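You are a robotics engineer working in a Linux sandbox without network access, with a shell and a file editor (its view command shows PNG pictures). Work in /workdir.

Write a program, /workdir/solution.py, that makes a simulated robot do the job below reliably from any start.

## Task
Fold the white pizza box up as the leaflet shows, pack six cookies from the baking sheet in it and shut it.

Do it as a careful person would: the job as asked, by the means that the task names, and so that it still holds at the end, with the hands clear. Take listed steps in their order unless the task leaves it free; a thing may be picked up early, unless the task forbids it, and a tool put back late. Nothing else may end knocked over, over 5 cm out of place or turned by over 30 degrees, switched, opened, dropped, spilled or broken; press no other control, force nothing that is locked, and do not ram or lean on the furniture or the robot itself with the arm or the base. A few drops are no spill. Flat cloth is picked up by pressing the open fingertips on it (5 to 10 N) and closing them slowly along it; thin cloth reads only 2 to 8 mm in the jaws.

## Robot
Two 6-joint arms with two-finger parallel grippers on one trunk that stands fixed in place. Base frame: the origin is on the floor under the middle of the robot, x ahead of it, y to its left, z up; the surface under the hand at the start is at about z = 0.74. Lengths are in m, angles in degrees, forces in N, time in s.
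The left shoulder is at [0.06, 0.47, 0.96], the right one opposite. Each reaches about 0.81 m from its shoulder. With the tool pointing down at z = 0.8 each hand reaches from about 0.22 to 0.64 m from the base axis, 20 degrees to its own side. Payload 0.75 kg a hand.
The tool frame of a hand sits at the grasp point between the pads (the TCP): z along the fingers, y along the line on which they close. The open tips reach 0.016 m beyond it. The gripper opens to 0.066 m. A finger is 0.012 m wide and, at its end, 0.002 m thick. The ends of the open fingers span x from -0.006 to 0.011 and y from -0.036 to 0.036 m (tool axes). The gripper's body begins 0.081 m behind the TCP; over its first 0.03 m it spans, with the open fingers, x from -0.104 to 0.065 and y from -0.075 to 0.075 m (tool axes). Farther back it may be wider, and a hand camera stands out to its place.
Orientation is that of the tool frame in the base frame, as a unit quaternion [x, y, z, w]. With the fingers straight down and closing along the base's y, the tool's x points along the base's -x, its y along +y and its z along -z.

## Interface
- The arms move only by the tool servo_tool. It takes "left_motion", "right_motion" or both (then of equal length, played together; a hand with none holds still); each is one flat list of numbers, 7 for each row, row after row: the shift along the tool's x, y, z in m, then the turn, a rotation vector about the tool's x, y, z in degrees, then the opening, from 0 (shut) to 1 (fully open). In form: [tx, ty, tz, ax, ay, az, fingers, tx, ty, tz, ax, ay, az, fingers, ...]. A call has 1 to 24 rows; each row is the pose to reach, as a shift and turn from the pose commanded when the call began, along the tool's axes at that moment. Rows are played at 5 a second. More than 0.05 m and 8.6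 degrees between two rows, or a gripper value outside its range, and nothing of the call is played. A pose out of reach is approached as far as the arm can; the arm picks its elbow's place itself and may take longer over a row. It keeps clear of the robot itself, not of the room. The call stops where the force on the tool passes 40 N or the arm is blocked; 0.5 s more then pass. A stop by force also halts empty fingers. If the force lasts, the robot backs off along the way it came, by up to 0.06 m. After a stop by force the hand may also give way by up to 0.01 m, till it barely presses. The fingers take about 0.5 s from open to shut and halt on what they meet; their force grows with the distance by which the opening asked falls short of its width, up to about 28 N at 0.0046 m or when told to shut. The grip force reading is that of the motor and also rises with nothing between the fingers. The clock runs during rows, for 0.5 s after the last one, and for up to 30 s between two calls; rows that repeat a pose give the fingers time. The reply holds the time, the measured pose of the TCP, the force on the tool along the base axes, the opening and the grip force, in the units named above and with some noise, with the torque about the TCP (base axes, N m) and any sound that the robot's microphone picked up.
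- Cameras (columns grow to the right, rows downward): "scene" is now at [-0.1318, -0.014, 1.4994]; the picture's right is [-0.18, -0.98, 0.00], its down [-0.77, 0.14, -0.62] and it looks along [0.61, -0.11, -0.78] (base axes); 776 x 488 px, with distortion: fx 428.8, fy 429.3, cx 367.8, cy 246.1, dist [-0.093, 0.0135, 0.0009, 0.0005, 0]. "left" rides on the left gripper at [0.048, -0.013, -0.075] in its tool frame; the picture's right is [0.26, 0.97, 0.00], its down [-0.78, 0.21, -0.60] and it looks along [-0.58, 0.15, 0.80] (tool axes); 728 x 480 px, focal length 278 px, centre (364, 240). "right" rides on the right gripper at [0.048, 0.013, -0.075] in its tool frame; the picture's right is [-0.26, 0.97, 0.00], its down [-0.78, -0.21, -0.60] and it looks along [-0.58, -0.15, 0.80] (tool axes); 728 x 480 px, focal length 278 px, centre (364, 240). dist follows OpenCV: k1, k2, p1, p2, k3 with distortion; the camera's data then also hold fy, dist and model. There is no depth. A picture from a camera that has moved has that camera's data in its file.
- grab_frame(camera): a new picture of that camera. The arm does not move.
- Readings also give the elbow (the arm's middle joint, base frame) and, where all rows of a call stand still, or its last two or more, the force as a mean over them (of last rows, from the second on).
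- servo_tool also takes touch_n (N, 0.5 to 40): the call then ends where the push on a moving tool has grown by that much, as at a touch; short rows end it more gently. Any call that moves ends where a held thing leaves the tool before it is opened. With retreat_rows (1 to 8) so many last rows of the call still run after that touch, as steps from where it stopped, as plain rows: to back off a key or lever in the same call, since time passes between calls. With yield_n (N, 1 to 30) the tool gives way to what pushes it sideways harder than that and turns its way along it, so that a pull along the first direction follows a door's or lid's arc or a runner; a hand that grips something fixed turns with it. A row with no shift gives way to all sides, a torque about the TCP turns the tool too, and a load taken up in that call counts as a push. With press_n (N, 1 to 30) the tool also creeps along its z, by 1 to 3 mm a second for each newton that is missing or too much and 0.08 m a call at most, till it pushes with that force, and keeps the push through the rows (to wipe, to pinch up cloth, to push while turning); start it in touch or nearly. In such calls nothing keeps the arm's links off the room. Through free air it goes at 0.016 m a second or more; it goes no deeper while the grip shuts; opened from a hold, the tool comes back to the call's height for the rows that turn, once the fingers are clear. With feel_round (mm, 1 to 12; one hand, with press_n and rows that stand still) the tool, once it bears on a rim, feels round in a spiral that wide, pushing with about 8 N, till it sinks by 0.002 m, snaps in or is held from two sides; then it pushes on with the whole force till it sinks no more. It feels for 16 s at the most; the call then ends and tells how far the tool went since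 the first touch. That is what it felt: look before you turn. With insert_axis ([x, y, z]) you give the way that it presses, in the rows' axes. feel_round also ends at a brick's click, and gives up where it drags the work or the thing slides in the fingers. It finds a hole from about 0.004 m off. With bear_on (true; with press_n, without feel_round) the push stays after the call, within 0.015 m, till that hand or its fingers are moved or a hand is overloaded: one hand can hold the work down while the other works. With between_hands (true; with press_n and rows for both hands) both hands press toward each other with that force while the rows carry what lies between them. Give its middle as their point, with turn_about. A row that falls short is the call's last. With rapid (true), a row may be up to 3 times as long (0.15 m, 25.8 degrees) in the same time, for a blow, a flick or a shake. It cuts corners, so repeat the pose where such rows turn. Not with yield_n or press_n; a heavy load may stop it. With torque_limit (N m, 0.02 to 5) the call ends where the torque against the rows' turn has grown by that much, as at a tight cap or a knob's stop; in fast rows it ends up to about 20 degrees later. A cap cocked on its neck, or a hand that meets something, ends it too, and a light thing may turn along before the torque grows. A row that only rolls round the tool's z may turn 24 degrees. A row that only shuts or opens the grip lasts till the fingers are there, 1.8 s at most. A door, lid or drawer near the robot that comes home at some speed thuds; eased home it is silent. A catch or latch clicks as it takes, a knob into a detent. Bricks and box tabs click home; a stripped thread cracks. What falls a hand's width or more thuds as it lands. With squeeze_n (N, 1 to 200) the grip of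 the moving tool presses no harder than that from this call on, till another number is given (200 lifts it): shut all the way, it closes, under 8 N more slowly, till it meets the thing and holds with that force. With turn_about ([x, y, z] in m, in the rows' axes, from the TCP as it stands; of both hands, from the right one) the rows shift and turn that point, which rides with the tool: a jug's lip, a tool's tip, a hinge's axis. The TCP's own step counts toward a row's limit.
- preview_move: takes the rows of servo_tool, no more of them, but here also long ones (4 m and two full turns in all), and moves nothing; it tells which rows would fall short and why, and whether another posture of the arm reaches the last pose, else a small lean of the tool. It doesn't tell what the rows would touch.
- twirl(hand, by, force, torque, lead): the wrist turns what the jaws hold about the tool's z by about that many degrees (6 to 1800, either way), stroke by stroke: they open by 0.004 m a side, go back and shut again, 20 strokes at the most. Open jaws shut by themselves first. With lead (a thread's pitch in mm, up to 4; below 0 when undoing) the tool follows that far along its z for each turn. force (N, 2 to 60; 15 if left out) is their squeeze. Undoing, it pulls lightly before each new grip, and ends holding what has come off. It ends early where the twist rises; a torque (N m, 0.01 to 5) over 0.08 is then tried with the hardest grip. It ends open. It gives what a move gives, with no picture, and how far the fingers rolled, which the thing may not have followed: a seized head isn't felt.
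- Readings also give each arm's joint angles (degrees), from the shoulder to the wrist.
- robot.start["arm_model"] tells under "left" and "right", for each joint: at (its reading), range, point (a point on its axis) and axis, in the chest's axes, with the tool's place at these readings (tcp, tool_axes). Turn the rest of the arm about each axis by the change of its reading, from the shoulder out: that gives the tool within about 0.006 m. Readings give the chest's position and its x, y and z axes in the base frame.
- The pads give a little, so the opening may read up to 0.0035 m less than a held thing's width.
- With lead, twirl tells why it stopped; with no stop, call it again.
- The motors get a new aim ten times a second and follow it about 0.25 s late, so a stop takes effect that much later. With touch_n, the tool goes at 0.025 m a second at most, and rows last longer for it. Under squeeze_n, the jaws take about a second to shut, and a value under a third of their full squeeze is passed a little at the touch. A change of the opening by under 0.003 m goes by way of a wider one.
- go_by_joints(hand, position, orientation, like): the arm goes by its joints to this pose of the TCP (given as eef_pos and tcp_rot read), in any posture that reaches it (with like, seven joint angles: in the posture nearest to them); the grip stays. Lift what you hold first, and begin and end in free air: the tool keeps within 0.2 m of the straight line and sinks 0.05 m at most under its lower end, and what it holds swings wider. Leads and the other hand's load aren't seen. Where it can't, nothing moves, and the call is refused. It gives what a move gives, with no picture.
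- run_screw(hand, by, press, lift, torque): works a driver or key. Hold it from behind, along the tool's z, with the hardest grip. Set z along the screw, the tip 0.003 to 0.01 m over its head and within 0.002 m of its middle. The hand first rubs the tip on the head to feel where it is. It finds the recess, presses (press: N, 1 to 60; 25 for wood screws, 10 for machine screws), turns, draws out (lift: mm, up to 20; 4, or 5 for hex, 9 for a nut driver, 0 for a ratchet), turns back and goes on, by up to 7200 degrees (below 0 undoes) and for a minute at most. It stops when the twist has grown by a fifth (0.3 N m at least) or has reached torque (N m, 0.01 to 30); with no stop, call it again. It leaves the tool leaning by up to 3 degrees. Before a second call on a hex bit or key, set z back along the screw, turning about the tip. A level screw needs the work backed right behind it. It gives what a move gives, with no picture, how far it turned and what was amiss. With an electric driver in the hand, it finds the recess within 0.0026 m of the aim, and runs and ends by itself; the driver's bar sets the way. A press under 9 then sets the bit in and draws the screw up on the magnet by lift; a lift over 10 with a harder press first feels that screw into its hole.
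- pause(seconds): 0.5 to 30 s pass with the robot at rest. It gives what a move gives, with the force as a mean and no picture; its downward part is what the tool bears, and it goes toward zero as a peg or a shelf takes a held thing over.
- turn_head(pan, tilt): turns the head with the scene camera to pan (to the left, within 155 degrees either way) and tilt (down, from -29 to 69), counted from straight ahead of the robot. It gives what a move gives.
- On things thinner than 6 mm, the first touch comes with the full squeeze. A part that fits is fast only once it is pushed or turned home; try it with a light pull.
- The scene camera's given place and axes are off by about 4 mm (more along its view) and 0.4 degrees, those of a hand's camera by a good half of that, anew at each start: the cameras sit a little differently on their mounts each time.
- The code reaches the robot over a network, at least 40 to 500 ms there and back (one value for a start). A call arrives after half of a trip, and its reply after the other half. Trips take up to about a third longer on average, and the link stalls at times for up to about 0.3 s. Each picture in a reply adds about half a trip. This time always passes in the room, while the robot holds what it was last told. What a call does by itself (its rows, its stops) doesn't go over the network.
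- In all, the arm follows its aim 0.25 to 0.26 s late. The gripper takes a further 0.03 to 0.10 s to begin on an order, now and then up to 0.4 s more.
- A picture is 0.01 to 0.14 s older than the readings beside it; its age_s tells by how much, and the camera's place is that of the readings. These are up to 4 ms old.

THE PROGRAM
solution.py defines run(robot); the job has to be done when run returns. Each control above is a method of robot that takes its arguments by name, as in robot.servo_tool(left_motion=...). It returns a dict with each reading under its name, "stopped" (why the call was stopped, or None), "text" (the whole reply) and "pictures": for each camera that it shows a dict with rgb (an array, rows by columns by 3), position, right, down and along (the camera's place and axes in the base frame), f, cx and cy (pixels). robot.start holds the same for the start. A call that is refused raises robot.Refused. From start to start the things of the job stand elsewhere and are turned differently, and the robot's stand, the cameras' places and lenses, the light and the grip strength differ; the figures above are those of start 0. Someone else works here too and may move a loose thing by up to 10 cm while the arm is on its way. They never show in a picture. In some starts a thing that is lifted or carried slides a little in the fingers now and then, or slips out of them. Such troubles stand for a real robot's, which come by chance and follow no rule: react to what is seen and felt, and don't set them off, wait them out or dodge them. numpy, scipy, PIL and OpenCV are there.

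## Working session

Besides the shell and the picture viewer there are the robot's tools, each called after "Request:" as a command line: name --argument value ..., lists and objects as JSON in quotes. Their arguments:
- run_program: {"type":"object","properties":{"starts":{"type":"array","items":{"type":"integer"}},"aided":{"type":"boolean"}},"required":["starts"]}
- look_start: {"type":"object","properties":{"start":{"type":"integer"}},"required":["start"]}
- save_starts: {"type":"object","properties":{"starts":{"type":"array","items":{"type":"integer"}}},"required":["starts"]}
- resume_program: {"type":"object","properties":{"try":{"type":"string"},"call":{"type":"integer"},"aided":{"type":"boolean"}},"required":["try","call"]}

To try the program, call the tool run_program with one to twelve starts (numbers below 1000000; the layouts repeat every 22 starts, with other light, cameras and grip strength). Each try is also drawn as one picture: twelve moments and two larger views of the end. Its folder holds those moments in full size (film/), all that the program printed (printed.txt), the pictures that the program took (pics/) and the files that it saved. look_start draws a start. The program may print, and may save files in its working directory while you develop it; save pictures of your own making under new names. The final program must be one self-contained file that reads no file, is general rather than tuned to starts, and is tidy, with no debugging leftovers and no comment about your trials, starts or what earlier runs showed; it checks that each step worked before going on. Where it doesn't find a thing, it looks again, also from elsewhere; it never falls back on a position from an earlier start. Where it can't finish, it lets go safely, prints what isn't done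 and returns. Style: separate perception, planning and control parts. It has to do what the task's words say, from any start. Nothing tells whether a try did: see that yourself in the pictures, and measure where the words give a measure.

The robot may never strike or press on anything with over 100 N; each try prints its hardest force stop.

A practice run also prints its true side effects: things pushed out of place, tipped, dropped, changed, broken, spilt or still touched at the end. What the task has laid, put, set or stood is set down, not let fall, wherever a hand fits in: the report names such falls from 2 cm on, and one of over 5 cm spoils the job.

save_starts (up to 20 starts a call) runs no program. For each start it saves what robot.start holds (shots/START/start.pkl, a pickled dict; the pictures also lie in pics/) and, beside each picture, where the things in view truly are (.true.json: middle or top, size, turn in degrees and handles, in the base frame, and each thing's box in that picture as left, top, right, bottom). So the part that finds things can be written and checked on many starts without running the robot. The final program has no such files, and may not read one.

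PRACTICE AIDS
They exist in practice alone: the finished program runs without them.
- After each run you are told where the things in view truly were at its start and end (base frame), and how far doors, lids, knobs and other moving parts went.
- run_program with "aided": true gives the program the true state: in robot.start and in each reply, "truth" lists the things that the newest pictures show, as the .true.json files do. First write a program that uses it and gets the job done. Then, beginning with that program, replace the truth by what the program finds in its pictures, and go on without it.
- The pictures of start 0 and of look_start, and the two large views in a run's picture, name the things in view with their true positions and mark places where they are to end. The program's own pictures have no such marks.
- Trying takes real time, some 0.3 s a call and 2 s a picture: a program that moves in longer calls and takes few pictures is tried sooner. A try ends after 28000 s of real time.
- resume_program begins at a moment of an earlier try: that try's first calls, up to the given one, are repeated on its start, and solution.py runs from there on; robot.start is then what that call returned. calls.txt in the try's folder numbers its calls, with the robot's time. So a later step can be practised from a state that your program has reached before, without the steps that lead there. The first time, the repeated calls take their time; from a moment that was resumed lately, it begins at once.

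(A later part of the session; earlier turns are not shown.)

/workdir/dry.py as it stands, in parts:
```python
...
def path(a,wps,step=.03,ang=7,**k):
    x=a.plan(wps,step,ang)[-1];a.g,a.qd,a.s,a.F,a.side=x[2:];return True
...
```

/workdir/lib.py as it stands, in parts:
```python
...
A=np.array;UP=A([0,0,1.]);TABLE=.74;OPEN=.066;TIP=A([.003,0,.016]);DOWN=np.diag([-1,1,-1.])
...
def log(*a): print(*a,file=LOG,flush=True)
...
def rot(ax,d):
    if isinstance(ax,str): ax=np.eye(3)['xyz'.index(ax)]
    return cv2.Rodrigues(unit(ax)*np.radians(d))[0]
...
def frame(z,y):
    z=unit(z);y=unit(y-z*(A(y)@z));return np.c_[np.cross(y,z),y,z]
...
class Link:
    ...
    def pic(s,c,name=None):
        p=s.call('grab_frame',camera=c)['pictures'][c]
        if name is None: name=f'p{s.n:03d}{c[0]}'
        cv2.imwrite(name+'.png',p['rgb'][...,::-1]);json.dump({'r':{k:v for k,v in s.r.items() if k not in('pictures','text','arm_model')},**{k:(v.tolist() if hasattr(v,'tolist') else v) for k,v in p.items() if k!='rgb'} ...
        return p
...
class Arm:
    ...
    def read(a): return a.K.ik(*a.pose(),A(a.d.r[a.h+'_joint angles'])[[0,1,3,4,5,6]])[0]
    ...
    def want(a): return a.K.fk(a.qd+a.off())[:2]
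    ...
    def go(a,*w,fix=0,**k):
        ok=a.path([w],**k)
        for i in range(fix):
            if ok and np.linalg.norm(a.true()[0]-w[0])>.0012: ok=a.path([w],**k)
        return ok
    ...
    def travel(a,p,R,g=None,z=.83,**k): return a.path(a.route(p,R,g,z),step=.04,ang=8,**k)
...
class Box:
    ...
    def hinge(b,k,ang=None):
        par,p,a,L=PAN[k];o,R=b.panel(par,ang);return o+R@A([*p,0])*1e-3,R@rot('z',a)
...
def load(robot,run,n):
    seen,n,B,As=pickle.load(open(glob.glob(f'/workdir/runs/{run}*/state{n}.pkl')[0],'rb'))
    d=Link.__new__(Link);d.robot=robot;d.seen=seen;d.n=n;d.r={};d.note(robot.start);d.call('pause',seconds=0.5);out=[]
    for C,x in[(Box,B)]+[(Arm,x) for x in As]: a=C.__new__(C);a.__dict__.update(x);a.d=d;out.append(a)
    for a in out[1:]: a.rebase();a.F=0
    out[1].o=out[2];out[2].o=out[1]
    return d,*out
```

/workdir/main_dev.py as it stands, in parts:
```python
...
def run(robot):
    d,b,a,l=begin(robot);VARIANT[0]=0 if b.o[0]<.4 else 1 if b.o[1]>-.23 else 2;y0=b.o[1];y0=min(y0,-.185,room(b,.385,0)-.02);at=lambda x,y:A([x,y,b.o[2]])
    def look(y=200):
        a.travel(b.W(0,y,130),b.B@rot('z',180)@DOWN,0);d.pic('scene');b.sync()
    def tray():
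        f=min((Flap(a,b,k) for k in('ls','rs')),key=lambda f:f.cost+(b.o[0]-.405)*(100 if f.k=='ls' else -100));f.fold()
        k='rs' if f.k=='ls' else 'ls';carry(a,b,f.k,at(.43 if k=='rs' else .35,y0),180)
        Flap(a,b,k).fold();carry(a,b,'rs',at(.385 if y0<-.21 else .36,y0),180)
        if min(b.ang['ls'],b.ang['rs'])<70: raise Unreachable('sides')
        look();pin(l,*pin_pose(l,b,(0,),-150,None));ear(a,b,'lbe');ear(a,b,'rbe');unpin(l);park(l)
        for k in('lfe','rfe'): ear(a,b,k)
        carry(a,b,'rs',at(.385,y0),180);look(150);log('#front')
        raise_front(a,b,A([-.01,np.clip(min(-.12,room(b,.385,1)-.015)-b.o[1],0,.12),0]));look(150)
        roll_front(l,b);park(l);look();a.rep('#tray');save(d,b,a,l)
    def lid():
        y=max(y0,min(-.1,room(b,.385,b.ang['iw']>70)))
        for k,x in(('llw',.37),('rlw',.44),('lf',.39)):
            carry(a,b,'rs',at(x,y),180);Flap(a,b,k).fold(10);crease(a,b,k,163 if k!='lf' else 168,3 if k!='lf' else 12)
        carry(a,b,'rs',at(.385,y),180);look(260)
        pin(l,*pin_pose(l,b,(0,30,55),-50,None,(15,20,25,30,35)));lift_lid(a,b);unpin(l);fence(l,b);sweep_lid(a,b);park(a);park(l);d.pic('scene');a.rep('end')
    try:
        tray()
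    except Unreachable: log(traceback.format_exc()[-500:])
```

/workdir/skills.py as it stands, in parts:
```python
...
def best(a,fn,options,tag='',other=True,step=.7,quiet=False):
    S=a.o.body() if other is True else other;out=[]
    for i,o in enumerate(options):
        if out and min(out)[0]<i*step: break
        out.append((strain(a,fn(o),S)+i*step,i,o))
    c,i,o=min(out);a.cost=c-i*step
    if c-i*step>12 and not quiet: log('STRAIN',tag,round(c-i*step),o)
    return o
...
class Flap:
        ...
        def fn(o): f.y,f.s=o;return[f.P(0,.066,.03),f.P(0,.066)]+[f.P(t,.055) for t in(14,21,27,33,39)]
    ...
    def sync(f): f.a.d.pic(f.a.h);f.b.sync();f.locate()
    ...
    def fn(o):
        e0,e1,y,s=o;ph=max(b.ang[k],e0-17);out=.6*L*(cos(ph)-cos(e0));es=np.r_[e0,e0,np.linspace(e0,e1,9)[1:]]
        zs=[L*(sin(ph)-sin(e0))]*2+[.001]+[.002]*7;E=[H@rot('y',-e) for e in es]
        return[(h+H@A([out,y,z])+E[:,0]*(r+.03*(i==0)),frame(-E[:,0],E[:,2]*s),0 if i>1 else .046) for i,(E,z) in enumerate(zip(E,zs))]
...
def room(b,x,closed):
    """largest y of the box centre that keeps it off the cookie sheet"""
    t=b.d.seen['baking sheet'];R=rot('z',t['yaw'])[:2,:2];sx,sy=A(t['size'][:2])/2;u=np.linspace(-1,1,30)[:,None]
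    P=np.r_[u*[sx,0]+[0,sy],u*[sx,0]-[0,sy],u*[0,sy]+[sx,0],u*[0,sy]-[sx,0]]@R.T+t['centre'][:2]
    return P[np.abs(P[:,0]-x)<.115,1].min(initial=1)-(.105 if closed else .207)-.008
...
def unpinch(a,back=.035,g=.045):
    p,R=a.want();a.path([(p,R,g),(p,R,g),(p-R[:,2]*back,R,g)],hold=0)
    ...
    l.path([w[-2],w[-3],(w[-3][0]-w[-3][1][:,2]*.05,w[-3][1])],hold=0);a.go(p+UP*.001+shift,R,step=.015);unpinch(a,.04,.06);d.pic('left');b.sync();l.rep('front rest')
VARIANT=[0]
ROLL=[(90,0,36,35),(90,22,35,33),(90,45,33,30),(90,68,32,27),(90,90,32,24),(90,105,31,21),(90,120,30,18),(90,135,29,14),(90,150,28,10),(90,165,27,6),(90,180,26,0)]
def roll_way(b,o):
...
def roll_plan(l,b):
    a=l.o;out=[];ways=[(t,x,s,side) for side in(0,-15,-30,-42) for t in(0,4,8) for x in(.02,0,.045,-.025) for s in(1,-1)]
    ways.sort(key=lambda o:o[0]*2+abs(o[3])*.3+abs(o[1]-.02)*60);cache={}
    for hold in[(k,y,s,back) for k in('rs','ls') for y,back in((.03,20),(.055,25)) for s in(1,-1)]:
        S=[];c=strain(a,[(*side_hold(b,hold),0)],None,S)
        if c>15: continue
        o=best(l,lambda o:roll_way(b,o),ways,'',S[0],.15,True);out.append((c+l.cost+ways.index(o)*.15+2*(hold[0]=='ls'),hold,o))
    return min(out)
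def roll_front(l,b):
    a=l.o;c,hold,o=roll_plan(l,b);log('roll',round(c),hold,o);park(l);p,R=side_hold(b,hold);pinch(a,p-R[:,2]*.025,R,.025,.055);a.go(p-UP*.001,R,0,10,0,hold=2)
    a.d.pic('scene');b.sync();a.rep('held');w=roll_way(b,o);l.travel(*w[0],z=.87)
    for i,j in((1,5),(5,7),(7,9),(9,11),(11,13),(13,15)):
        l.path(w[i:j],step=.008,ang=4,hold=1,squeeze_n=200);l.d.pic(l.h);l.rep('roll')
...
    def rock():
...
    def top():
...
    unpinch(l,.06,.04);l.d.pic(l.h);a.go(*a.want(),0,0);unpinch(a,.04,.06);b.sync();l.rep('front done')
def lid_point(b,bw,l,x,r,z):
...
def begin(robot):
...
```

```bash
cd /workdir; for s in 6 0 19; do ./lg 052_start$s | sed -n '/front rest/,$p' | cut -c1-200; done
```

```text
220 front rest l F [3 -6 -3] w 65.6 0 box[391 -142] 180 rbe=91 rs=80 rfe=89 fw=43 lfe=89
roll 3 ('rs', 0.055, -1, 25) (0, 0.045, 1, 0)
229 held r F [3 2 16] w 1.8 33 box[394 -142] 180 rbe=91 rs=92 rfe=89 lbe=83 fw=42 ls=79
232 roll l F [-4 5 2] w 30.3 0 box[394 -142] 180 iw=3 rbe=91 rs=92 wt=4 rfe=90 fw=86 lfe=89
234 roll l F [-3 7 5] w 60.3 0 box[394 -142] 180 iw=13 rbe=91 wt=24 rs=92 rfe=90 fw=91 lfe=93
236 roll l F [-2 4 6] w 60.7 2 box[394 -142] 180 wt=59 rfe=90 iw=23 rbe=91 fw=90 rs=92 lfe=98
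238 roll l F [-0 4 9] w 47.8 1 box[394 -142] 180 rfe=90 wt=84 iw=33 fw=82 rbe=91 rs=92 lfe=90
240 roll l F [-1 2 5] w 27.8 2 box[393 -141] -180 rfe=90 iw=70 fw=87 wt=80 rs=92 lfe=89 lbe=83
242 roll l F [-2 2 2] w 16.2 22 box[393 -141] -180 rfe=90 iw=88 fw=89 wt=80 rs=92 lfe=90 lbe=83
244 shut l F [4 -10 -2] w 13.9 16 box[393 -141] -180 rfe=90 iw=96 fw=89 wt=74 rs=92 lfe=90 lbe=83
246 down l F [3 -9 2] w 9.5 15 box[395 -144] 179 rfe=90 iw=109 fw=90 wt=69 rs=92 lfe=90 lbe=83
248 down l F [-6 4 8] w 8.5 16 box[395 -144] 179 rfe=90 iw=110 fw=90 wt=70 rs=92 lfe=90 lbe=83
250 down l F [-8 8 15] w 8.6 17 box[396 -145] 178 rfe=90 iw=110 fw=90 wt=70 rs=92 lfe=90 lbe=83
254 front done l F [6 -9 -2] w 39.5 0 box[393 -144] 179 iw=63 wt=45 rfe=90 fw=51 rs=80 lfe=88 lbe=83
257 #tray r F [-4 -1 -0] w 0.0 25 box[393 -144] 179 lbe=83 rbe=91 ls=81
saved 257
221 front rest l F [4 -6 -2] w 66.0 0 box[383 -123] 179 rbe=92 rs=81 rfe=90 fw=43 lfe=90
roll 3 ('rs', 0.03, 1, 20) (0, 0.02, 1, 0)
230 held r F [1 1 14] w 1.7 28 box[382 -123] 180 rs=92 rbe=92 rfe=90 fw=43 lbe=85 ls=79
233 roll l F [-3 4 1] w 29.8 0 box[382 -123] 179 rs=92 iw=3 wt=3 fw=86 rbe=92 rfe=90 lfe=90
235 roll l F [-4 7 4] w 59.8 0 box[382 -123] 179 rs=92 iw=14 wt=27 fw=91 rfe=90 rbe=92 lfe=94
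237 roll l F [-2 3 6] w 60.2 1 box[382 -123] 179 wt=58 iw=25 rs=92 fw=90 rfe=90 rbe=92 lfe=98
239 roll l F [-3 5 8] w 47.5 2 box[382 -123] 179 wt=80 iw=40 fw=82 rs=92 rfe=90 lfe=89 ls=90
241 roll l F [-2 4 4] w 28.1 2 box[381 -122] 180 iw=73 fw=88 wt=79 rs=92 rfe=90 lfe=89 ls=89
243 roll l F [-4 5 1] w 14.5 18 box[381 -122] -180 iw=95 fw=89 wt=75 rs=92 rfe=90 lfe=90 ls=89
245 shut l F [-3 3 -8] w 8.8 16 box[383 -124 745] 179 t2 iw=111 fw=90 wt=69 rs=92 rfe=90 lfe=90 ls=88
247 down l F [5 -12 -3] w 8.7 16 box[383 -124 743] 179 t1 iw=111 fw=90 wt=69 rs=92 rfe=90 lfe=90 ls=88
249 down l F [-7 11 6] w 8.7 16 box[383 -125] 179 iw=111 fw=90 wt=69 rs=92 rfe=90 lfe=90 ls=88
251 down l F [-7 11 16] w 8.7 16 box[383 -125] 179 iw=111 fw=90 wt=69 rs=92 rfe=90 lfe=90 ls=88
255 front done l F [2 -2 -3] w 39.5 0 box[382 -125] 179 iw=64 wt=43 rs=81 fw=52 rfe=90 lfe=88 ls=80
258 #tray r F [-0 0 -3] w 0.0 22 box[382 -125] 179 lbe=85 rbe=92 ls=80
saved 258
235 front rest l F [4 -6 -2] w 66.1 0 box[380 -124] 179 rbe=84 rs=81 rfe=89 fw=42 lfe=88
roll 3 ('rs', 0.03, 1, 20) (0, 0.02, 1, 0)
244 held r F [-0 -2 13] w 1.8 32 box[378 -123] 179 rs=92 rbe=84 rfe=89 fw=42 lbe=82 ls=79
247 roll l F [-3 5 2] w 30.5 0 box[378 -123] 179 rs=92 iw=3 wt=4 rbe=84 fw=81 rfe=89 lfe=88
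249 roll l F [-5 8 4] w 59.7 0 box[378 -123] 179 rs=92 iw=13 wt=21 fw=91 rbe=84 rfe=90 lfe=93 ls=78
251 roll l F [-2 4 6] w 60.0 1 box[378 -123] 179 wt=57 iw=24 rs=92 fw=90 rfe=90 lfe=98 ls=83 lbe=82
253 roll l F [-2 5 8] w 47.5 1 box[378 -123] 179 wt=82 iw=39 fw=83 rs=92 rfe=90 lfe=90 ls=90
255 roll l F [-1 2 5] w 27.4 2 box[377 -122] 180 wt=79 fw=88 iw=73 rs=92 rfe=90 lfe=90 ls=90
257 roll l F [-3 4 4] w 15.8 26 box[376 -121] -180 iw=83 wt=82 fw=89 rs=92 rfe=90 lfe=90 ls=90
259 shut l F [3 -8 -4] w 16.0 16 box[376 -120] -179 iw=87 wt=80 fw=89 rs=92 rfe=90 lfe=90 ls=90
261 down l F [4 -9 2] w 14.5 14 box[376 -120] -180 iw=92 wt=77 fw=89 rs=92 rfe=90 lfe=90 ls=90
263 down l F [-8 8 14] w 14.4 15 box[377 -121] 180 iw=93 wt=76 fw=89 rs=92 rfe=90 lfe=90 ls=88
265 down l F [-9 9 22] w 14.0 14 box[377 -122] 180 iw=96 wt=74 fw=90 rs=92 rfe=90 lfe=91 ls=88
269 front done l F [2 -1 -3] w 40.0 0 box[377 -122] 180 iw=58 wt=48 fw=56 rs=81 rfe=90 lfe=86 ls=80
272 #tray r F [-1 -0 -2] w 0.0 24 box[377 -122] 180 lbe=82 rbe=84 ls=80
saved 272
```

```bash
cd /workdir; python3 - <<'E'
s=open('skills.py').read()
i=s.index("    l.go(*w[-1][:2],0,hold=3,squeeze_n=16)");j=s.index("    unpinch(l,.06,.04)")
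s=s[:i]+'''    P,Q=w[-1][:2];h,H=b.hinge('fw')
    def slide():
        l.go(P,Q,0,hold=3,squeeze_n=7);rep('light')
        for dz in(.008,.016): l.go(P-UP*dz,Q,0,hold=2,step=.003);rep('down')
    def rock():
        l.go(P,Q,0,hold=3,squeeze_n=12)
        for t in(-12,0): l.go(P-UP*.005,rot(H[:,1],t)@Q,0,hold=2,ang=3);rep('rock')
    def top():
        l.go(P,Q,0,hold=3,squeeze_n=9);a.go(p,R,0,0);unpinch(a,.04,.06);fn=lambda o:[(h+H@A([-.007,o[0],.0505+z]),H@rot('y',-o[1])@rot('x',o[2])@frame([0,0,-1],[0,o[3],0]),0) for z in(.02,0)]
        o=best(a,fn,[(x,t,side,s) for t in(20,30,40) for x,side in((-.07,0),(-.07,15),(-.08,30),(.08,-15)) for s in(1,-1)],'top');u=fn(o);a.travel(*u[0]);a.go(u[1][0]+UP*.004,u[1][1],fix=1)
        for N in(12,24): a.go(*u[1],N,0,hold=2);a.rep(f'top {o}');rep('pressed')
        a.path([(u[1][0]+UP*.004,u[1][1],0,0),(u[1][0]+UP*.05+b.B[:,1]*.08,u[1][1])])
    def rep(tag): l.d.pic(l.h);l.rep(tag)
    for f in [(slide,rock,top),(rock,slide,top),(top,)][VARIANT[0]]:
        log('##',f.__name__);l.go(P-UP*.002,Q,0,hold=4,squeeze_n=200);rep('shut');f();l.go(*l.want(),.02,hold=3,squeeze_n=200);rep('opened');b.sync()
        if b.ang['wt']+b.ang['iw']>172: break
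        l.go(P,Q,.02)
'''+s[j:]
s=s.replace("l.d.pic(l.h);a.go(p,R,0,0);unpinch(a,.04,.06);b.sync();l.rep('front done')","l.d.pic(l.h);a.go(*a.want(),0,0);unpinch(a,.04,.06);b.sync();l.rep('front done')")
s=s.replace("ROLL=[","VARIANT=[0]\nROLL=[")
open('skills.py','w').write(s)
s=open('main_dev.py').read()
s=s.replace("d,b,a,l=begin(robot);","d,b,a,l=begin(robot);VARIANT[0]=0 if b.o[0]<.4 else 1 if b.o[1]>-.23 else 2;")
open('main_dev.py','w').write(s)
E
cp main_dev.py solution.py; python3 dry.py 6 0 19| grep -v '^touch\|^calib\|^  '
```

```text
== 6
#front
roll 3 ('rs', 0.055, -1, 25) (0, 0.02, 1, 0)
## slide
## rock
^^^^^^^^^^^^^^^^^^^^^^^^^
lib.Unreachable: left 0.034 [60.6 70.0 14.7 -2.3 94.0 60.4] [0.355 -0.040 0.759]

== 0
#front
roll 3 ('rs', 0.03, 1, 20) (0, 0.02, 1, 0)
## rock
^^^^^^^^^^^^^^^^^^^^^^^^^
lib.Unreachable: left 0.049 [60.5 70.0 16.5 -4.7 96.9 60.3] [0.355 -0.022 0.759]

== 19
#front
roll 3 ('rs', 0.03, 1, 20) (0, 0.02, 1, 0)
## top
```

```bash
cd /workdir; python3 - <<'E'
s=open('skills.py').read()
s=s.replace("for t in(-12,0):","for t in(14,0):").replace("[(slide,rock,top),(rock,slide,top),(top,)]","[(slide,top),(rock,slide,top),(top,)]")
open('skills.py','w').write(s)
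E
python3 dry.py 6 0 19| grep -v '^touch\|^calib\|^  '
```

```text
== 6
#front
roll 3 ('rs', 0.055, -1, 25) (0, 0.02, 1, 0)
## slide
## top
== 0
#front
roll 3 ('rs', 0.03, 1, 20) (0, 0.02, 1, 0)
## rock
## slide
## top
== 19
#front
roll 3 ('rs', 0.03, 1, 20) (0, 0.02, 1, 0)
## top
```

Request:
run_program --starts '[6,0,19]' --aided true

```text
start 6: the program ran to its end; ended at 492 s after 260 calls; force stops 0; side effects: none; picture: runs/053_start6/film.png
truly, at the start (base frame, m): white pizza box middle [0.374, -0.221, 0.741], turned 175.0 degrees; cookie middle [0.397, 0.12, 0.753], turned -47.0 degrees; white pizza box inside top [0.374, -0.223, 0.743], turned 175.0 degrees; cookie middle [0.32, 0.142, 0.753], turned -97.0 degrees; cookie middle [0.343, 0.221, 0.753], turned 3.0 degrees; cookie middle [0.297, 0.064, 0.753], turned 163.0 degrees; cookie middle [0.373, 0.041, 0.753], turned -147.0 degrees; cookie middle [0.42, 0.198, 0.753], turned 53.0 degrees; baking sheet middle [0.358, 0.131, 0.742], turned -17.0 degrees; stand pillar middle [0.516, 0.252, 0.789], turned -90.0 degrees; stand pillar middle [0.568, 0.252, 0.789], turned -90.0 degrees; pink ice cream ball middle [0.526, 0.34, 0.771], turned -20.0 degrees; wafer roll middle [0.616, 0.252, 0.783], turned -90.0 degrees; white pizza box inner wall middle [0.391, -0.042, 0.741], turned to 0.0 degrees (shut 90.0, open 0.0); white pizza box wall top middle [0.388, -0.068, 0.741], turned to -0.0 degrees (shut 90.0, open 0.0); white pizza box right front ear middle [0.266, -0.083, 0.741], turned to -0.0 degrees (shut 90.0, open 0.0)
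truly, at the end (base frame, m): white pizza box middle [0.391, -0.145, 0.741], turned 178.0 degrees; cookie middle [0.397, 0.12, 0.753], turned -47.0 degrees; white pizza box inside top [0.391, -0.147, 0.743], turned 178.0 degrees; cookie middle [0.32, 0.142, 0.753], turned -97.0 degrees; cookie middle [0.343, 0.221, 0.753], turned 3.0 degrees; cookie middle [0.297, 0.064, 0.753], turned 163.0 degrees; cookie middle [0.373, 0.041, 0.753], turned -147.0 degrees; cookie middle [0.42, 0.198, 0.753], turned 53.0 degrees; white pizza box lid middle [0.384, -0.391, 0.742], turned to -0.1 degrees (shut 90.0, open 0.0); white pizza box back wall middle [0.387, -0.271, 0.742], turned to 0.1 degrees (shut 90.0, open 0.0); white pizza box left back ear middle [0.462, -0.248, 0.769], turned to 84.2 degrees (shut 90.0, open 0.0); white pizza box right back ear middle [0.314, -0.241, 0.77], turned to 91.4 degrees (shut 90.0, open 0.0); white pizza box left lid wing middle [0.494, -0.398, 0.742], turned to 0.4 degrees (shut 90.0, open 0.0); white pizza box right lid wing middle [0.273, -0.391, 0.742], turned to 0.3 degrees (shut 90.0, open 0.0); white pizza box lid flap middle [0.38, -0.507, 0.742], turned to 0.0 degrees (shut 90.0, open 0.0); white pizza box left side middle [0.492, -0.148, 0.765], turned to 80.7 degrees (shut 90.0, open 0.0)
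truly, parts that move: white pizza box inner wall turns from 90 (shut) to 0 (open) degrees: 0 at the start, 0 to 110 on the way, 63.8 at the end; white pizza box wall top turns from 90 (shut) to 0 (open) degrees: -0 at the start, -0.6 to 81.9 on the way, 42.8 at the end; white pizza box right front ear turns from 90 (shut) to 0 (open) degrees: -0 at the start, -1.7 to 155 on the way, 89.6 at the end; white pizza box front wall turns from 90 (shut) to 0 (open) degrees: -0 at the start, -0.1 to 90.6 on the way, 51.6 at the end; white pizza box right side turns from 90 (shut) to 0 (open) degrees: 0 at the start, 0 to 135.3 on the way, 79.9 at the end; white pizza box left side turns from 90 (shut) to 0 (open) degrees: 0 at the start, 0 to 135.1 on the way, 80.7 at the end; white pizza box left front ear turns from 90 (shut) to 0 (open) degrees: -0 at the start, -1.2 to 157.8 on the way, 87.1 at the end; white pizza box back wall turns from 90 (shut) to 0 (open) degrees: -0 at the start, -1.1 to 2 on the way, 0.1 at the end

start 0: the program ran to its end; ended at 496 s after 269 calls; force stops 0; side effects: none; picture: runs/053_start0/film.png
truly, at the start (base frame, m): white pizza box middle [0.443, -0.223, 0.741], turned -161.0 degrees; cookie middle [0.407, 0.16, 0.753], turned -161.0 degrees; white pizza box inside top [0.443, -0.225, 0.743], turned -161.0 degrees; cookie middle [0.338, 0.068, 0.753], turned 149.0 degrees; cookie middle [0.489, 0.172, 0.753], turned -61.0 degrees; cookie middle [0.501, 0.093, 0.753], turned -11.0 degrees; cookie middle [0.419, 0.081, 0.753], turned -111.0 degrees; cookie middle [0.326, 0.148, 0.753], turned 99.0 degrees; white pizza box right front ear middle [0.288, -0.142, 0.741], turned to -0.0 degrees (shut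 90.0, open 0.0); white pizza box front wall middle [0.402, -0.104, 0.741], turned to -0.0 degrees (shut 90.0, open 0.0); white pizza box wall top middle [0.393, -0.078, 0.741], turned to -0.0 degrees (shut 90.0, open 0.0); white pizza box inner wall middle [0.385, -0.053, 0.741], turned to 0.0 degrees (shut 90.0, open 0.0); white pizza box right side middle [0.329, -0.262, 0.741], turned to 0.0 degrees (shut 90.0, open 0.0); baking sheet middle [0.413, 0.12, 0.742], turned -81.0 degrees; white pizza box left front ear middle [0.516, -0.064, 0.741], turned to -0.0 degrees (shut 90.0, open 0.0); white pizza box left side middle [0.557, -0.184, 0.741], turned to 0.0 degrees (shut 90.0, open 0.0)
truly, at the end (base frame, m): white pizza box middle [0.382, -0.122, 0.741], turned 180.0 degrees; cookie middle [0.407, 0.16, 0.753], turned -161.0 degrees; white pizza box inside top [0.382, -0.124, 0.743], turned 180.0 degrees; cookie middle [0.338, 0.068, 0.753], turned 149.0 degrees; cookie middle [0.489, 0.172, 0.753], turned -61.0 degrees; cookie middle [0.501, 0.093, 0.753], turned -11.0 degrees; cookie middle [0.419, 0.081, 0.753], turned -111.0 degrees; cookie middle [0.326, 0.148, 0.753], turned 99.0 degrees; white pizza box lid middle [0.381, -0.369, 0.742], turned to -0.0 degrees (shut 90.0, open 0.0); white pizza box back wall middle [0.381, -0.248, 0.742], turned to 0.0 degrees (shut 90.0, open 0.0); white pizza box left back ear middle [0.455, -0.224, 0.77], turned to 84.4 degrees (shut 90.0, open 0.0); white pizza box right back ear middle [0.308, -0.219, 0.77], turned to 91.3 degrees (shut 90.0, open 0.0); white pizza box left lid wing middle [0.491, -0.373, 0.742], turned to 0.2 degrees (shut 90.0, open 0.0); white pizza box right lid wing middle [0.27, -0.371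, 0.742], turned to 0.2 degrees (shut 90.0, open 0.0); white pizza box lid flap middle [0.38, -0.485, 0.742], turned to 0.0 degrees (shut 90.0, open 0.0); white pizza box left side middle [0.483, -0.123, 0.765], turned to 80.4 degrees (shut 90.0, open 0.0)
truly, parts that move: white pizza box right front ear turns from 90 (shut) to 0 (open) degrees: -0 at the start, -0.8 to 156 on the way, 89.6 at the end; white pizza box front wall turns from 90 (shut) to 0 (open) degrees: -0 at the start, -0.5 to 90.6 on the way, 51.7 at the end; white pizza box wall top turns from 90 (shut) to 0 (open) degrees: -0 at the start, -0.4 to 84.2 on the way, 43.6 at the end; white pizza box inner wall turns from 90 (shut) to 0 (open) degrees: 0 at the start, 0 to 111 on the way, 65.5 at the end; white pizza box right side turns from 90 (shut) to 0 (open) degrees: 0 at the start, 0 to 134.2 on the way, 80.2 at the end; white pizza box left front ear turns from 90 (shut) to 0 (open) degrees: -0 at the start, -0.5 to 159.7 on the way, 85.8 at the end; white pizza box left side turns from 90 (shut) to 0 (open) degrees: 0 at the start, 0 to 134.6 on the way, 80.4 at the end; white pizza box back wall turns from 90 (shut) to 0 (open) degrees: -0 at the start, -1 to 2.3 on the way, 0 at the end

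start 19: the program ran to its end; ended at 601 s after 268 calls; force stops 1, the hardest at 40 N; side effects: none; picture: runs/053_start19/film.png
truly, at the start (base frame, m): white pizza box middle [0.448, -0.24, 0.741], turned -175.0 degrees; cookie middle [0.585, 0.194, 0.753], turned -17.0 degrees; white pizza box inside top [0.448, -0.242, 0.743], turned -175.0 degrees; cookie middle [0.51, 0.162, 0.753], turned 83.0 degrees; cookie middle [0.434, 0.13, 0.753], turned -177.0 degrees; cookie middle [0.541, 0.088, 0.753], turned 33.0 degrees; cookie middle [0.466, 0.056, 0.753], turned 133.0 degrees; cookie middle [0.616, 0.12, 0.753], turned -67.0 degrees; white pizza box front wall middle [0.437, -0.115, 0.741], turned to -0.0 degrees (shut 90.0, open 0.0); white pizza box right front ear middle [0.316, -0.124, 0.741], turned to -0.0 degrees (shut 90.0, open 0.0); white pizza box wall top middle [0.434, -0.088, 0.741], turned to -0.0 degrees (shut 90.0, open 0.0); white pizza box inner wall middle [0.432, -0.061, 0.741], turned to 0.0 degrees (shut 90.0, open 0.0); white pizza box right side middle [0.328, -0.251, 0.741], turned to 0.0 degrees (shut 90.0, open 0.0); white pizza box left front ear middle [0.556, -0.103, 0.741], turned to -0.0 degrees (shut 90.0, open 0.0); baking sheet middle [0.525, 0.125, 0.742], turned 113.0 degrees; white pizza box left side middle [0.568, -0.229, 0.741], turned to 0.0 degrees (shut 90.0, open 0.0)
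truly, at the end (base frame, m): white pizza box middle [0.381, -0.113, 0.741], turned -180.0 degrees; cookie middle [0.596, 0.208, 0.753], turned -22.0 degrees; white pizza box inside top [0.381, -0.115, 0.743], turned -180.0 degrees; cookie middle [0.518, 0.181, 0.753], turned 78.0 degrees; cookie middle [0.44, 0.156, 0.753], turned 178.0 degrees; cookie middle [0.543, 0.106, 0.753], turned 28.0 degrees; cookie middle [0.465, 0.079, 0.753], turned 128.0 degrees; cookie middle [0.621, 0.132, 0.753], turned -72.0 degrees; white pizza box lid middle [0.382, -0.36, 0.742], turned to -0.1 degrees (shut 90.0, open 0.0); white pizza box back wall middle [0.381, -0.239, 0.742], turned to 0.1 degrees (shut 90.0, open 0.0); white pizza box left back ear middle [0.455, -0.214, 0.77], turned to 83.3 degrees (shut 90.0, open 0.0); white pizza box right back ear middle [0.307, -0.214, 0.77], turned to 84.8 degrees (shut 90.0, open 0.0); white pizza box left lid wing middle [0.493, -0.362, 0.742], turned to 0.2 degrees (shut 90.0, open 0.0); white pizza box right lid wing middle [0.271, -0.363, 0.742], turned to 0.1 degrees (shut 90.0, open 0.0); white pizza box lid flap middle [0.383, -0.476, 0.742], turned to 0.2 degrees (shut 90.0, open 0.0); white pizza box left side middle [0.481, -0.113, 0.765], turned to 80.5 degrees (shut 90.0, open 0.0)
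truly, parts that move: white pizza box front wall turns from 90 (shut) to 0 (open) degrees: -0 at the start, -1 to 90.9 on the way, 51.7 at the end; white pizza box right front ear turns from 90 (shut) to 0 (open) degrees: -0 at the start, -0.9 to 161.4 on the way, 87.8 at the end; white pizza box wall top turns from 90 (shut) to 0 (open) degrees: -0 at the start, -0 to 83.3 on the way, 43.7 at the end; white pizza box inner wall turns from 90 (shut) to 0 (open) degrees: 0 at the start, 0 to 111.7 on the way, 66.4 at the end; white pizza box right side turns from 90 (shut) to 0 (open) degrees: 0 at the start, 0 to 134.9 on the way, 80.6 at the end; white pizza box left front ear turns from 90 (shut) to 0 (open) degrees: -0 at the start, -0.6 to 159.3 on the way, 87.7 at the end; white pizza box left side turns from 90 (shut) to 0 (open) degrees: 0 at the start, 0 to 134.7 on the way, 80.5 at the end; white pizza box back wall turns from 90 (shut) to 0 (open) degrees: -0 at the start, -0.8 to 0.7 on the way, 0.1 at the end
```

```bash
cd /workdir; for s in 6 0 19; do ./lg 053_start$s | sed -n '/^##/,$p' | sed -E 's/ (rbe|lbe|rfe|lfe)=[0-9]+//g' | cut -c1-200; done
```

```text
## slide
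245 shut l F [-3 0 3] w 9.0 7 box[390 -143] 179 iw=110 fw=90 wt=70 rs=92
247 light l F [1 -6 -9] w 9.0 6 box[391 -145] 178 iw=110 fw=90 wt=70 rs=92
249 down l F [-8 7 -0] w 9.0 7 box[392 -146] 178 iw=110 fw=90 wt=70 rs=92
251 down l F [-8 7 8] w 9.1 7 box[392 -146] 178 iw=109 fw=90 wt=71 rs=92
253 opened l F [-4 2 3] w 20.5 2 box[392 -146] 178 fw=90 iw=106 wt=70 rs=92
257 front done l F [4 -7 -2] w 40.4 0 box[391 -145] 178 iw=64 wt=43 fw=52 rs=80
260 #tray r F [-2 -0 -0] w 0.0 26 box[391 -145] 178 ls=81
saved 260
## rock
244 shut l F [-3 1 -1] w 8.6 18 box[383 -123] 179 iw=110 fw=90 wt=70 rs=92 ls=88
247 rock l F [4 -11 -5] w 12.7 14 box[383 -124] 179 iw=110 fw=90 wt=64 rs=92
249 rock l F [-8 7 3] w 8.8 11 box[383 -124] 179 iw=110 fw=90 wt=70 rs=92 ls=88
251 opened l F [-2 -2 2] w 20.1 1 box[383 -124] 179 iw=103 fw=89 wt=67 rs=92 ls=88
## slide
254 shut l F [0 -8 6] w 8.2 28 box[383 -123] 179 wt=69 iw=111 fw=90 rs=92 ls=88
256 light l F [3 -11 -5] w 8.9 8 box[383 -123] 179 wt=69 iw=111 fw=90 rs=92 ls=88
258 down l F [-10 11 9] w 8.9 9 box[383 -124] 179 wt=69 iw=111 fw=90 rs=92 ls=88
260 down l F [-3 1 10] w 9.0 8 box[383 -124] 179 iw=111 fw=90 wt=69 rs=92 ls=88
262 opened l F [-3 3 3] w 20.4 1 box[383 -124] 179 fw=90 iw=105 rs=92 wt=70 ls=88
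266 front done l F [1 -2 -3] w 40.2 0 box[382 -122] 180 iw=66 wt=44 fw=52 rs=80 ls=80
269 #tray r F [-1 -0 -3] w 0.0 21 box[382 -122] 180 ls=80
saved 269
## top
247 shut l F [-5 3 -4] w 8.8 31 box[376 -117 744] -179 t1 iw=111 fw=90 wt=69 rs=92 ls=88
STRAIN top 19 (-0.07, 40, 15, 1)
254 top (-0.07, 40, 15, 1) r F [1 0 2] w 0.0 21 box[384 -110 743] 179 iw=112 fw=90 wt=68 ls=88 rs=92
255 pressed l F [1 -2 -2] w 8.8 9 box[384 -110 743] 179 iw=112 fw=90 wt=68 ls=88 rs=92
256 top (-0.07, 40, 15, 1) r F [-0 -0 5] w 0.0 22 box[384 -111 743] 179 t1 iw=112 fw=90 wt=68 ls=88 rs=92
257 pressed l F [0 -2 -5] w 8.8 9 box[384 -111 743] 179 t1 iw=112 fw=90 wt=68 ls=88 rs=92
260 opened l F [4 -7 -2] w 20.5 3 box[385 -107] 179 iw=99 fw=89 wt=63 ls=88 rs=88
265 front done l F [1 -1 -2] w 39.7 0 box[381 -113] -180 iw=66 wt=44 fw=52 ls=80 rs=81
268 #tray r F [5 2 -0] w 0.0 24 box[381 -113] -180 ls=80
saved 268
```

```bash
cd /workdir; grep 'down\|light\|shut\|opened' runs/053_start6/log.txt runs/053_start0/log.txt | cut -c24-100; ls runs/053_start6/p2[45]*.png; python3 - <<'E'
import cv2,numpy as np
ims=[]
for f in('053_start6/p245l','053_start6/p251l','053_start6/p253l','053_start6/p243l'):
    im=cv2.imread(f'/workdir/runs/{f}.png')[0:240,280:520];im=cv2.resize(im,None,fx=3,fy=3,interpolation=cv2.INTER_CUBIC);cv2.putText(im,f,(4,20),0,.7,(0,255,255),2);ims.append(im)
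cv2.imwrite('/workdir/v/a.png',np.vstack([np.hstack(ims[:2]),np.hstack(ims[2:])]))
E
python3 - <<'E'
import json
for f in('245','249','251','253'):
    r=json.load(open(f'/workdir/runs/053_start6/p{f}l.json'))['r'];print(f,[(t['name'][16:],t['now'],t['centre'],t['pivot']) for t in r['truth'] if t['name'][16:] in('inner wall','wall top','front wall')])
E
```

```text
:245 shut l e [-6.4 -0.7 -3.3] [0.6 0.4 -0.8] F [-3 0 3] w 9.0 7 box[390 -143
:247 light l e [-3.8 -1.3 -5.0] [0.0 0.0 -0.7] F [1 -6 -9] w 9.0 6 box[391 -1
:249 down l e [-2.2 -2.2 3.0] [-0.1 -0.1 -0.6] F [-8 7 -0] w 9.0 7 box[392 -1
:251 down l e [-0.1 -2.5 7.6] [-0.3 -0.2 -0.2] F [-8 7 8] w 9.1 7 box[392 -14
:253 opened l e [3.8 2.2 -4.7] [0.1 0.1 0.9] F [-4 2 3] w 20.5 2 box[392 -146
:244 shut l e [-4.6 0.2 -2.5] [0.6 0.3 -0.8] F [-3 1 -1] w 8.6 18 box[383 -12
:251 opened l e [2.5 0.1 0.0] [-0.1 -0.3 0.0] F [-2 -2 2] w 20.1 1 box[383 -1
:254 shut l e [0.5 0.3 1.1] [0.1 0.1 0.0] F [0 -8 6] w 8.2 28 box[383 -123 74
:256 light l e [0.6 0.2 -0.8] [-0.0 -0.3 0.3] F [3 -11 -5] w 8.9 8 box[383 -1
:258 down l e [1.2 -0.1 7.0] [-0.3 -0.3 -0.1] F [-10 11 9] w 8.9 9 box[383 -1
:260 down l e [4.9 -0.5 5.1] [-0.4 -0.3 -0.1] F [-3 1 10] w 9.0 8 box[383 -12
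:262 opened l e [-0.1 1.3 -7.1] [0.2 0.1 0.4] F [-3 3 3] w 20.4 1 box[383 -12
runs/053_start6/p241l.png
runs/053_start6/p243l.png
runs/053_start6/p245l.png
runs/053_start6/p247l.png
runs/053_start6/p249l.png
runs/053_start6/p251l.png
runs/053_start6/p253l.png
runs/053_start6/p255l.png
245 [('inner wall', 109.9, [0.391, -0.048, 0.768], [0.391, -0.048, 0.792]), ('front wall', 90.0, [0.392, -0.042, 0.766], [0.392, -0.042, 0.742]), ('wall top', 70.2, [0.392, -0.045, 0.791], [0.392, -0.042, 0.79])]
249 [('inner wall', 109.9, [0.396, -0.051, 0.768], [0.396, -0.051, 0.792]), ('front wall', 90.0, [0.396, -0.045, 0.766], [0.396, -0.044, 0.742]), ('wall top', 70.2, [0.396, -0.048, 0.791], [0.396, -0.045, 0.79])]
251 [('inner wall', 109.2, [0.396, -0.051, 0.768], [0.396, -0.051, 0.792]), ('front wall', 90.0, [0.396, -0.045, 0.766], [0.396, -0.045, 0.741]), ('wall top', 70.9, [0.396, -0.048, 0.791], [0.396, -0.045, 0.789])]
253 [('front wall', 89.6, [0.396, -0.045, 0.766], [0.396, -0.045, 0.742]), ('inner wall', 105.6, [0.396, -0.053, 0.768], [0.396, -0.051, 0.792]), ('wall top', 69.8, [0.396, -0.048, 0.791], [0.396, -0.045, 0.79])]
```

View /workdir/v/a.png

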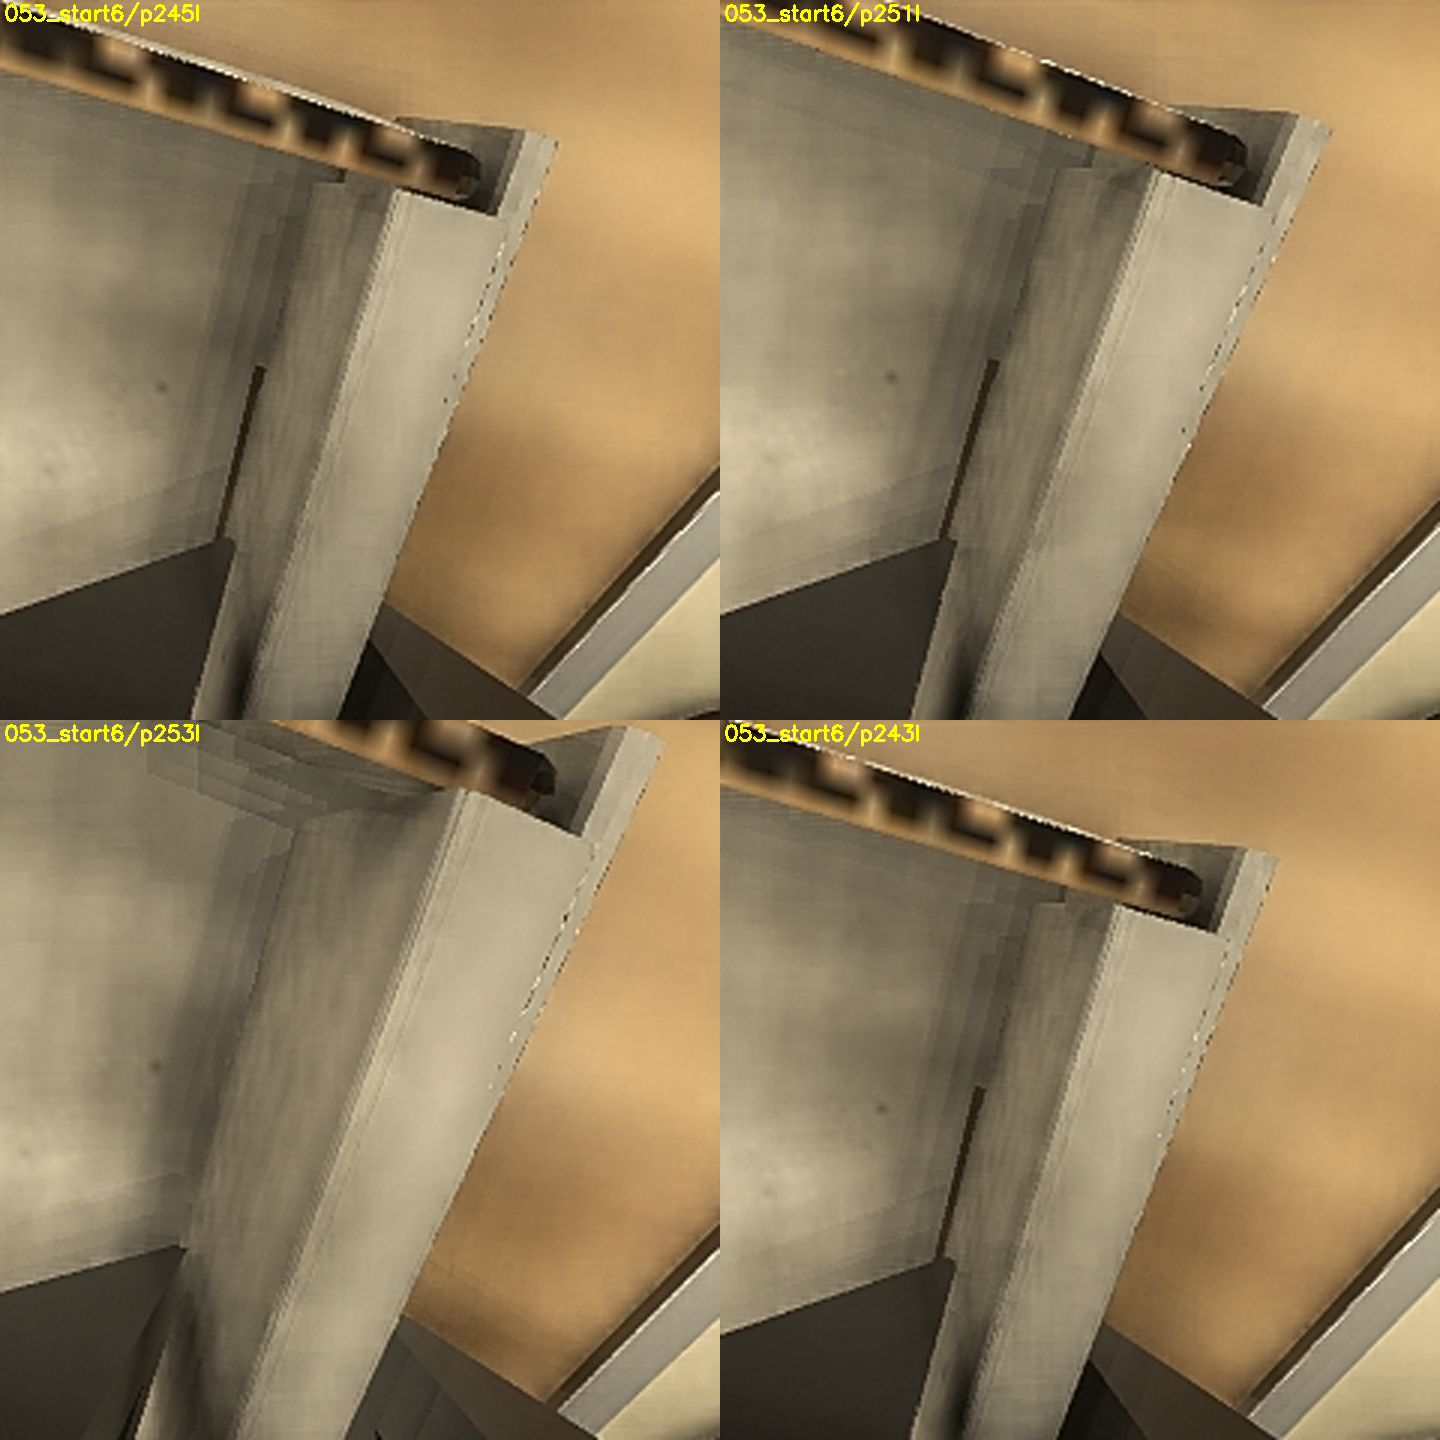

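```bash
cd /workdir; python3 - <<'E'
s=open('skills.py').read()
i=s.index("    P,Q=w[-1][:2];h,H=b.hinge('fw')");j=s.index("    unpinch(l,.06,.04)")
s=s[:i]+'''    P,Q=w[-1][:2]
    def rep(tag): l.d.pic(l.h);l.rep(tag)
    l.go(P-UP*.002,Q,0,hold=5,squeeze_n=200);rep('shut');a.go(p,R,0,0);unpinch(a,.04,.06)
    def fn(o): h,H=b.hinge('fw');return[(h+H@A([-.006,o[0],.051+z]),H@rot('y',-o[1])@rot('x',o[2])@frame([0,0,-1],[0,o[3],0]),0) for z in(.02,0)]
    b.sync();o=best(a,fn,[(x,t,side,s) for t in(20,30,40) for x,side in((-.07,0),(-.07,15),(-.08,30)) for s in(1,-1)],'top');a.travel(*fn(o)[0]);a.d.pic('right');b.sync();u=fn(o);a.go(u[1][0]+UP*.005,u[1][1],fix=1)
    l.go(*l.want(),0,squeeze_n=9)
    for N in(10,18,26): a.go(*u[1],N,0,hold=2);a.d.pic('right');a.rep(f'top {o}')
    for S in(5,3,1.5): l.go(*l.want(),0,squeeze_n=S,hold=6);rep(f'S {S}')
    l.go(*l.want(),.02,squeeze_n=200,hold=3);rep('open');l.go(*l.want(),.035,hold=3);rep('open')
    for N in(14,6,0): a.go(*u[1],N,0,hold=2);rep(f'N {N}')
    a.go(u[1][0]+UP*.03+b.B[:,1]*.06,u[1][1]);rep('off')
'''+s[j:]
s=s.replace("l.d.pic(l.h);a.go(*a.want(),0,0);unpinch(a,.04,.06);b.sync();l.rep('front done')","l.d.pic(l.h);b.sync();l.rep('front done')")
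s=s.replace("abs(o[1]-.02)*60","abs(o[1]-.05)*80").replace("for x in(.02,0,.045,-.025)","for x in(.05,.02,0)")
open('skills.py','w').write(s)
s=open('main_dev.py').read()
s=s.replace("room(b,.385,1)-.015","room(b,.385,1)-.025")
open('main_dev.py','w').write(s)
E
cp main_dev.py solution.py; python3 dry.py 6 0 10| grep -v '^touch\|^calib\|^  '
```

```text
== 6
#front
roll 3 ('rs', 0.055, -1, 25) (0, 0.05, 1, 0)
== 0
#front
roll 3 ('rs', 0.03, 1, 20) (0, 0.05, 1, 0)
== 10
#front
roll 3 ('rs', 0.03, 1, 20) (0, 0.05, 1, 0)
```

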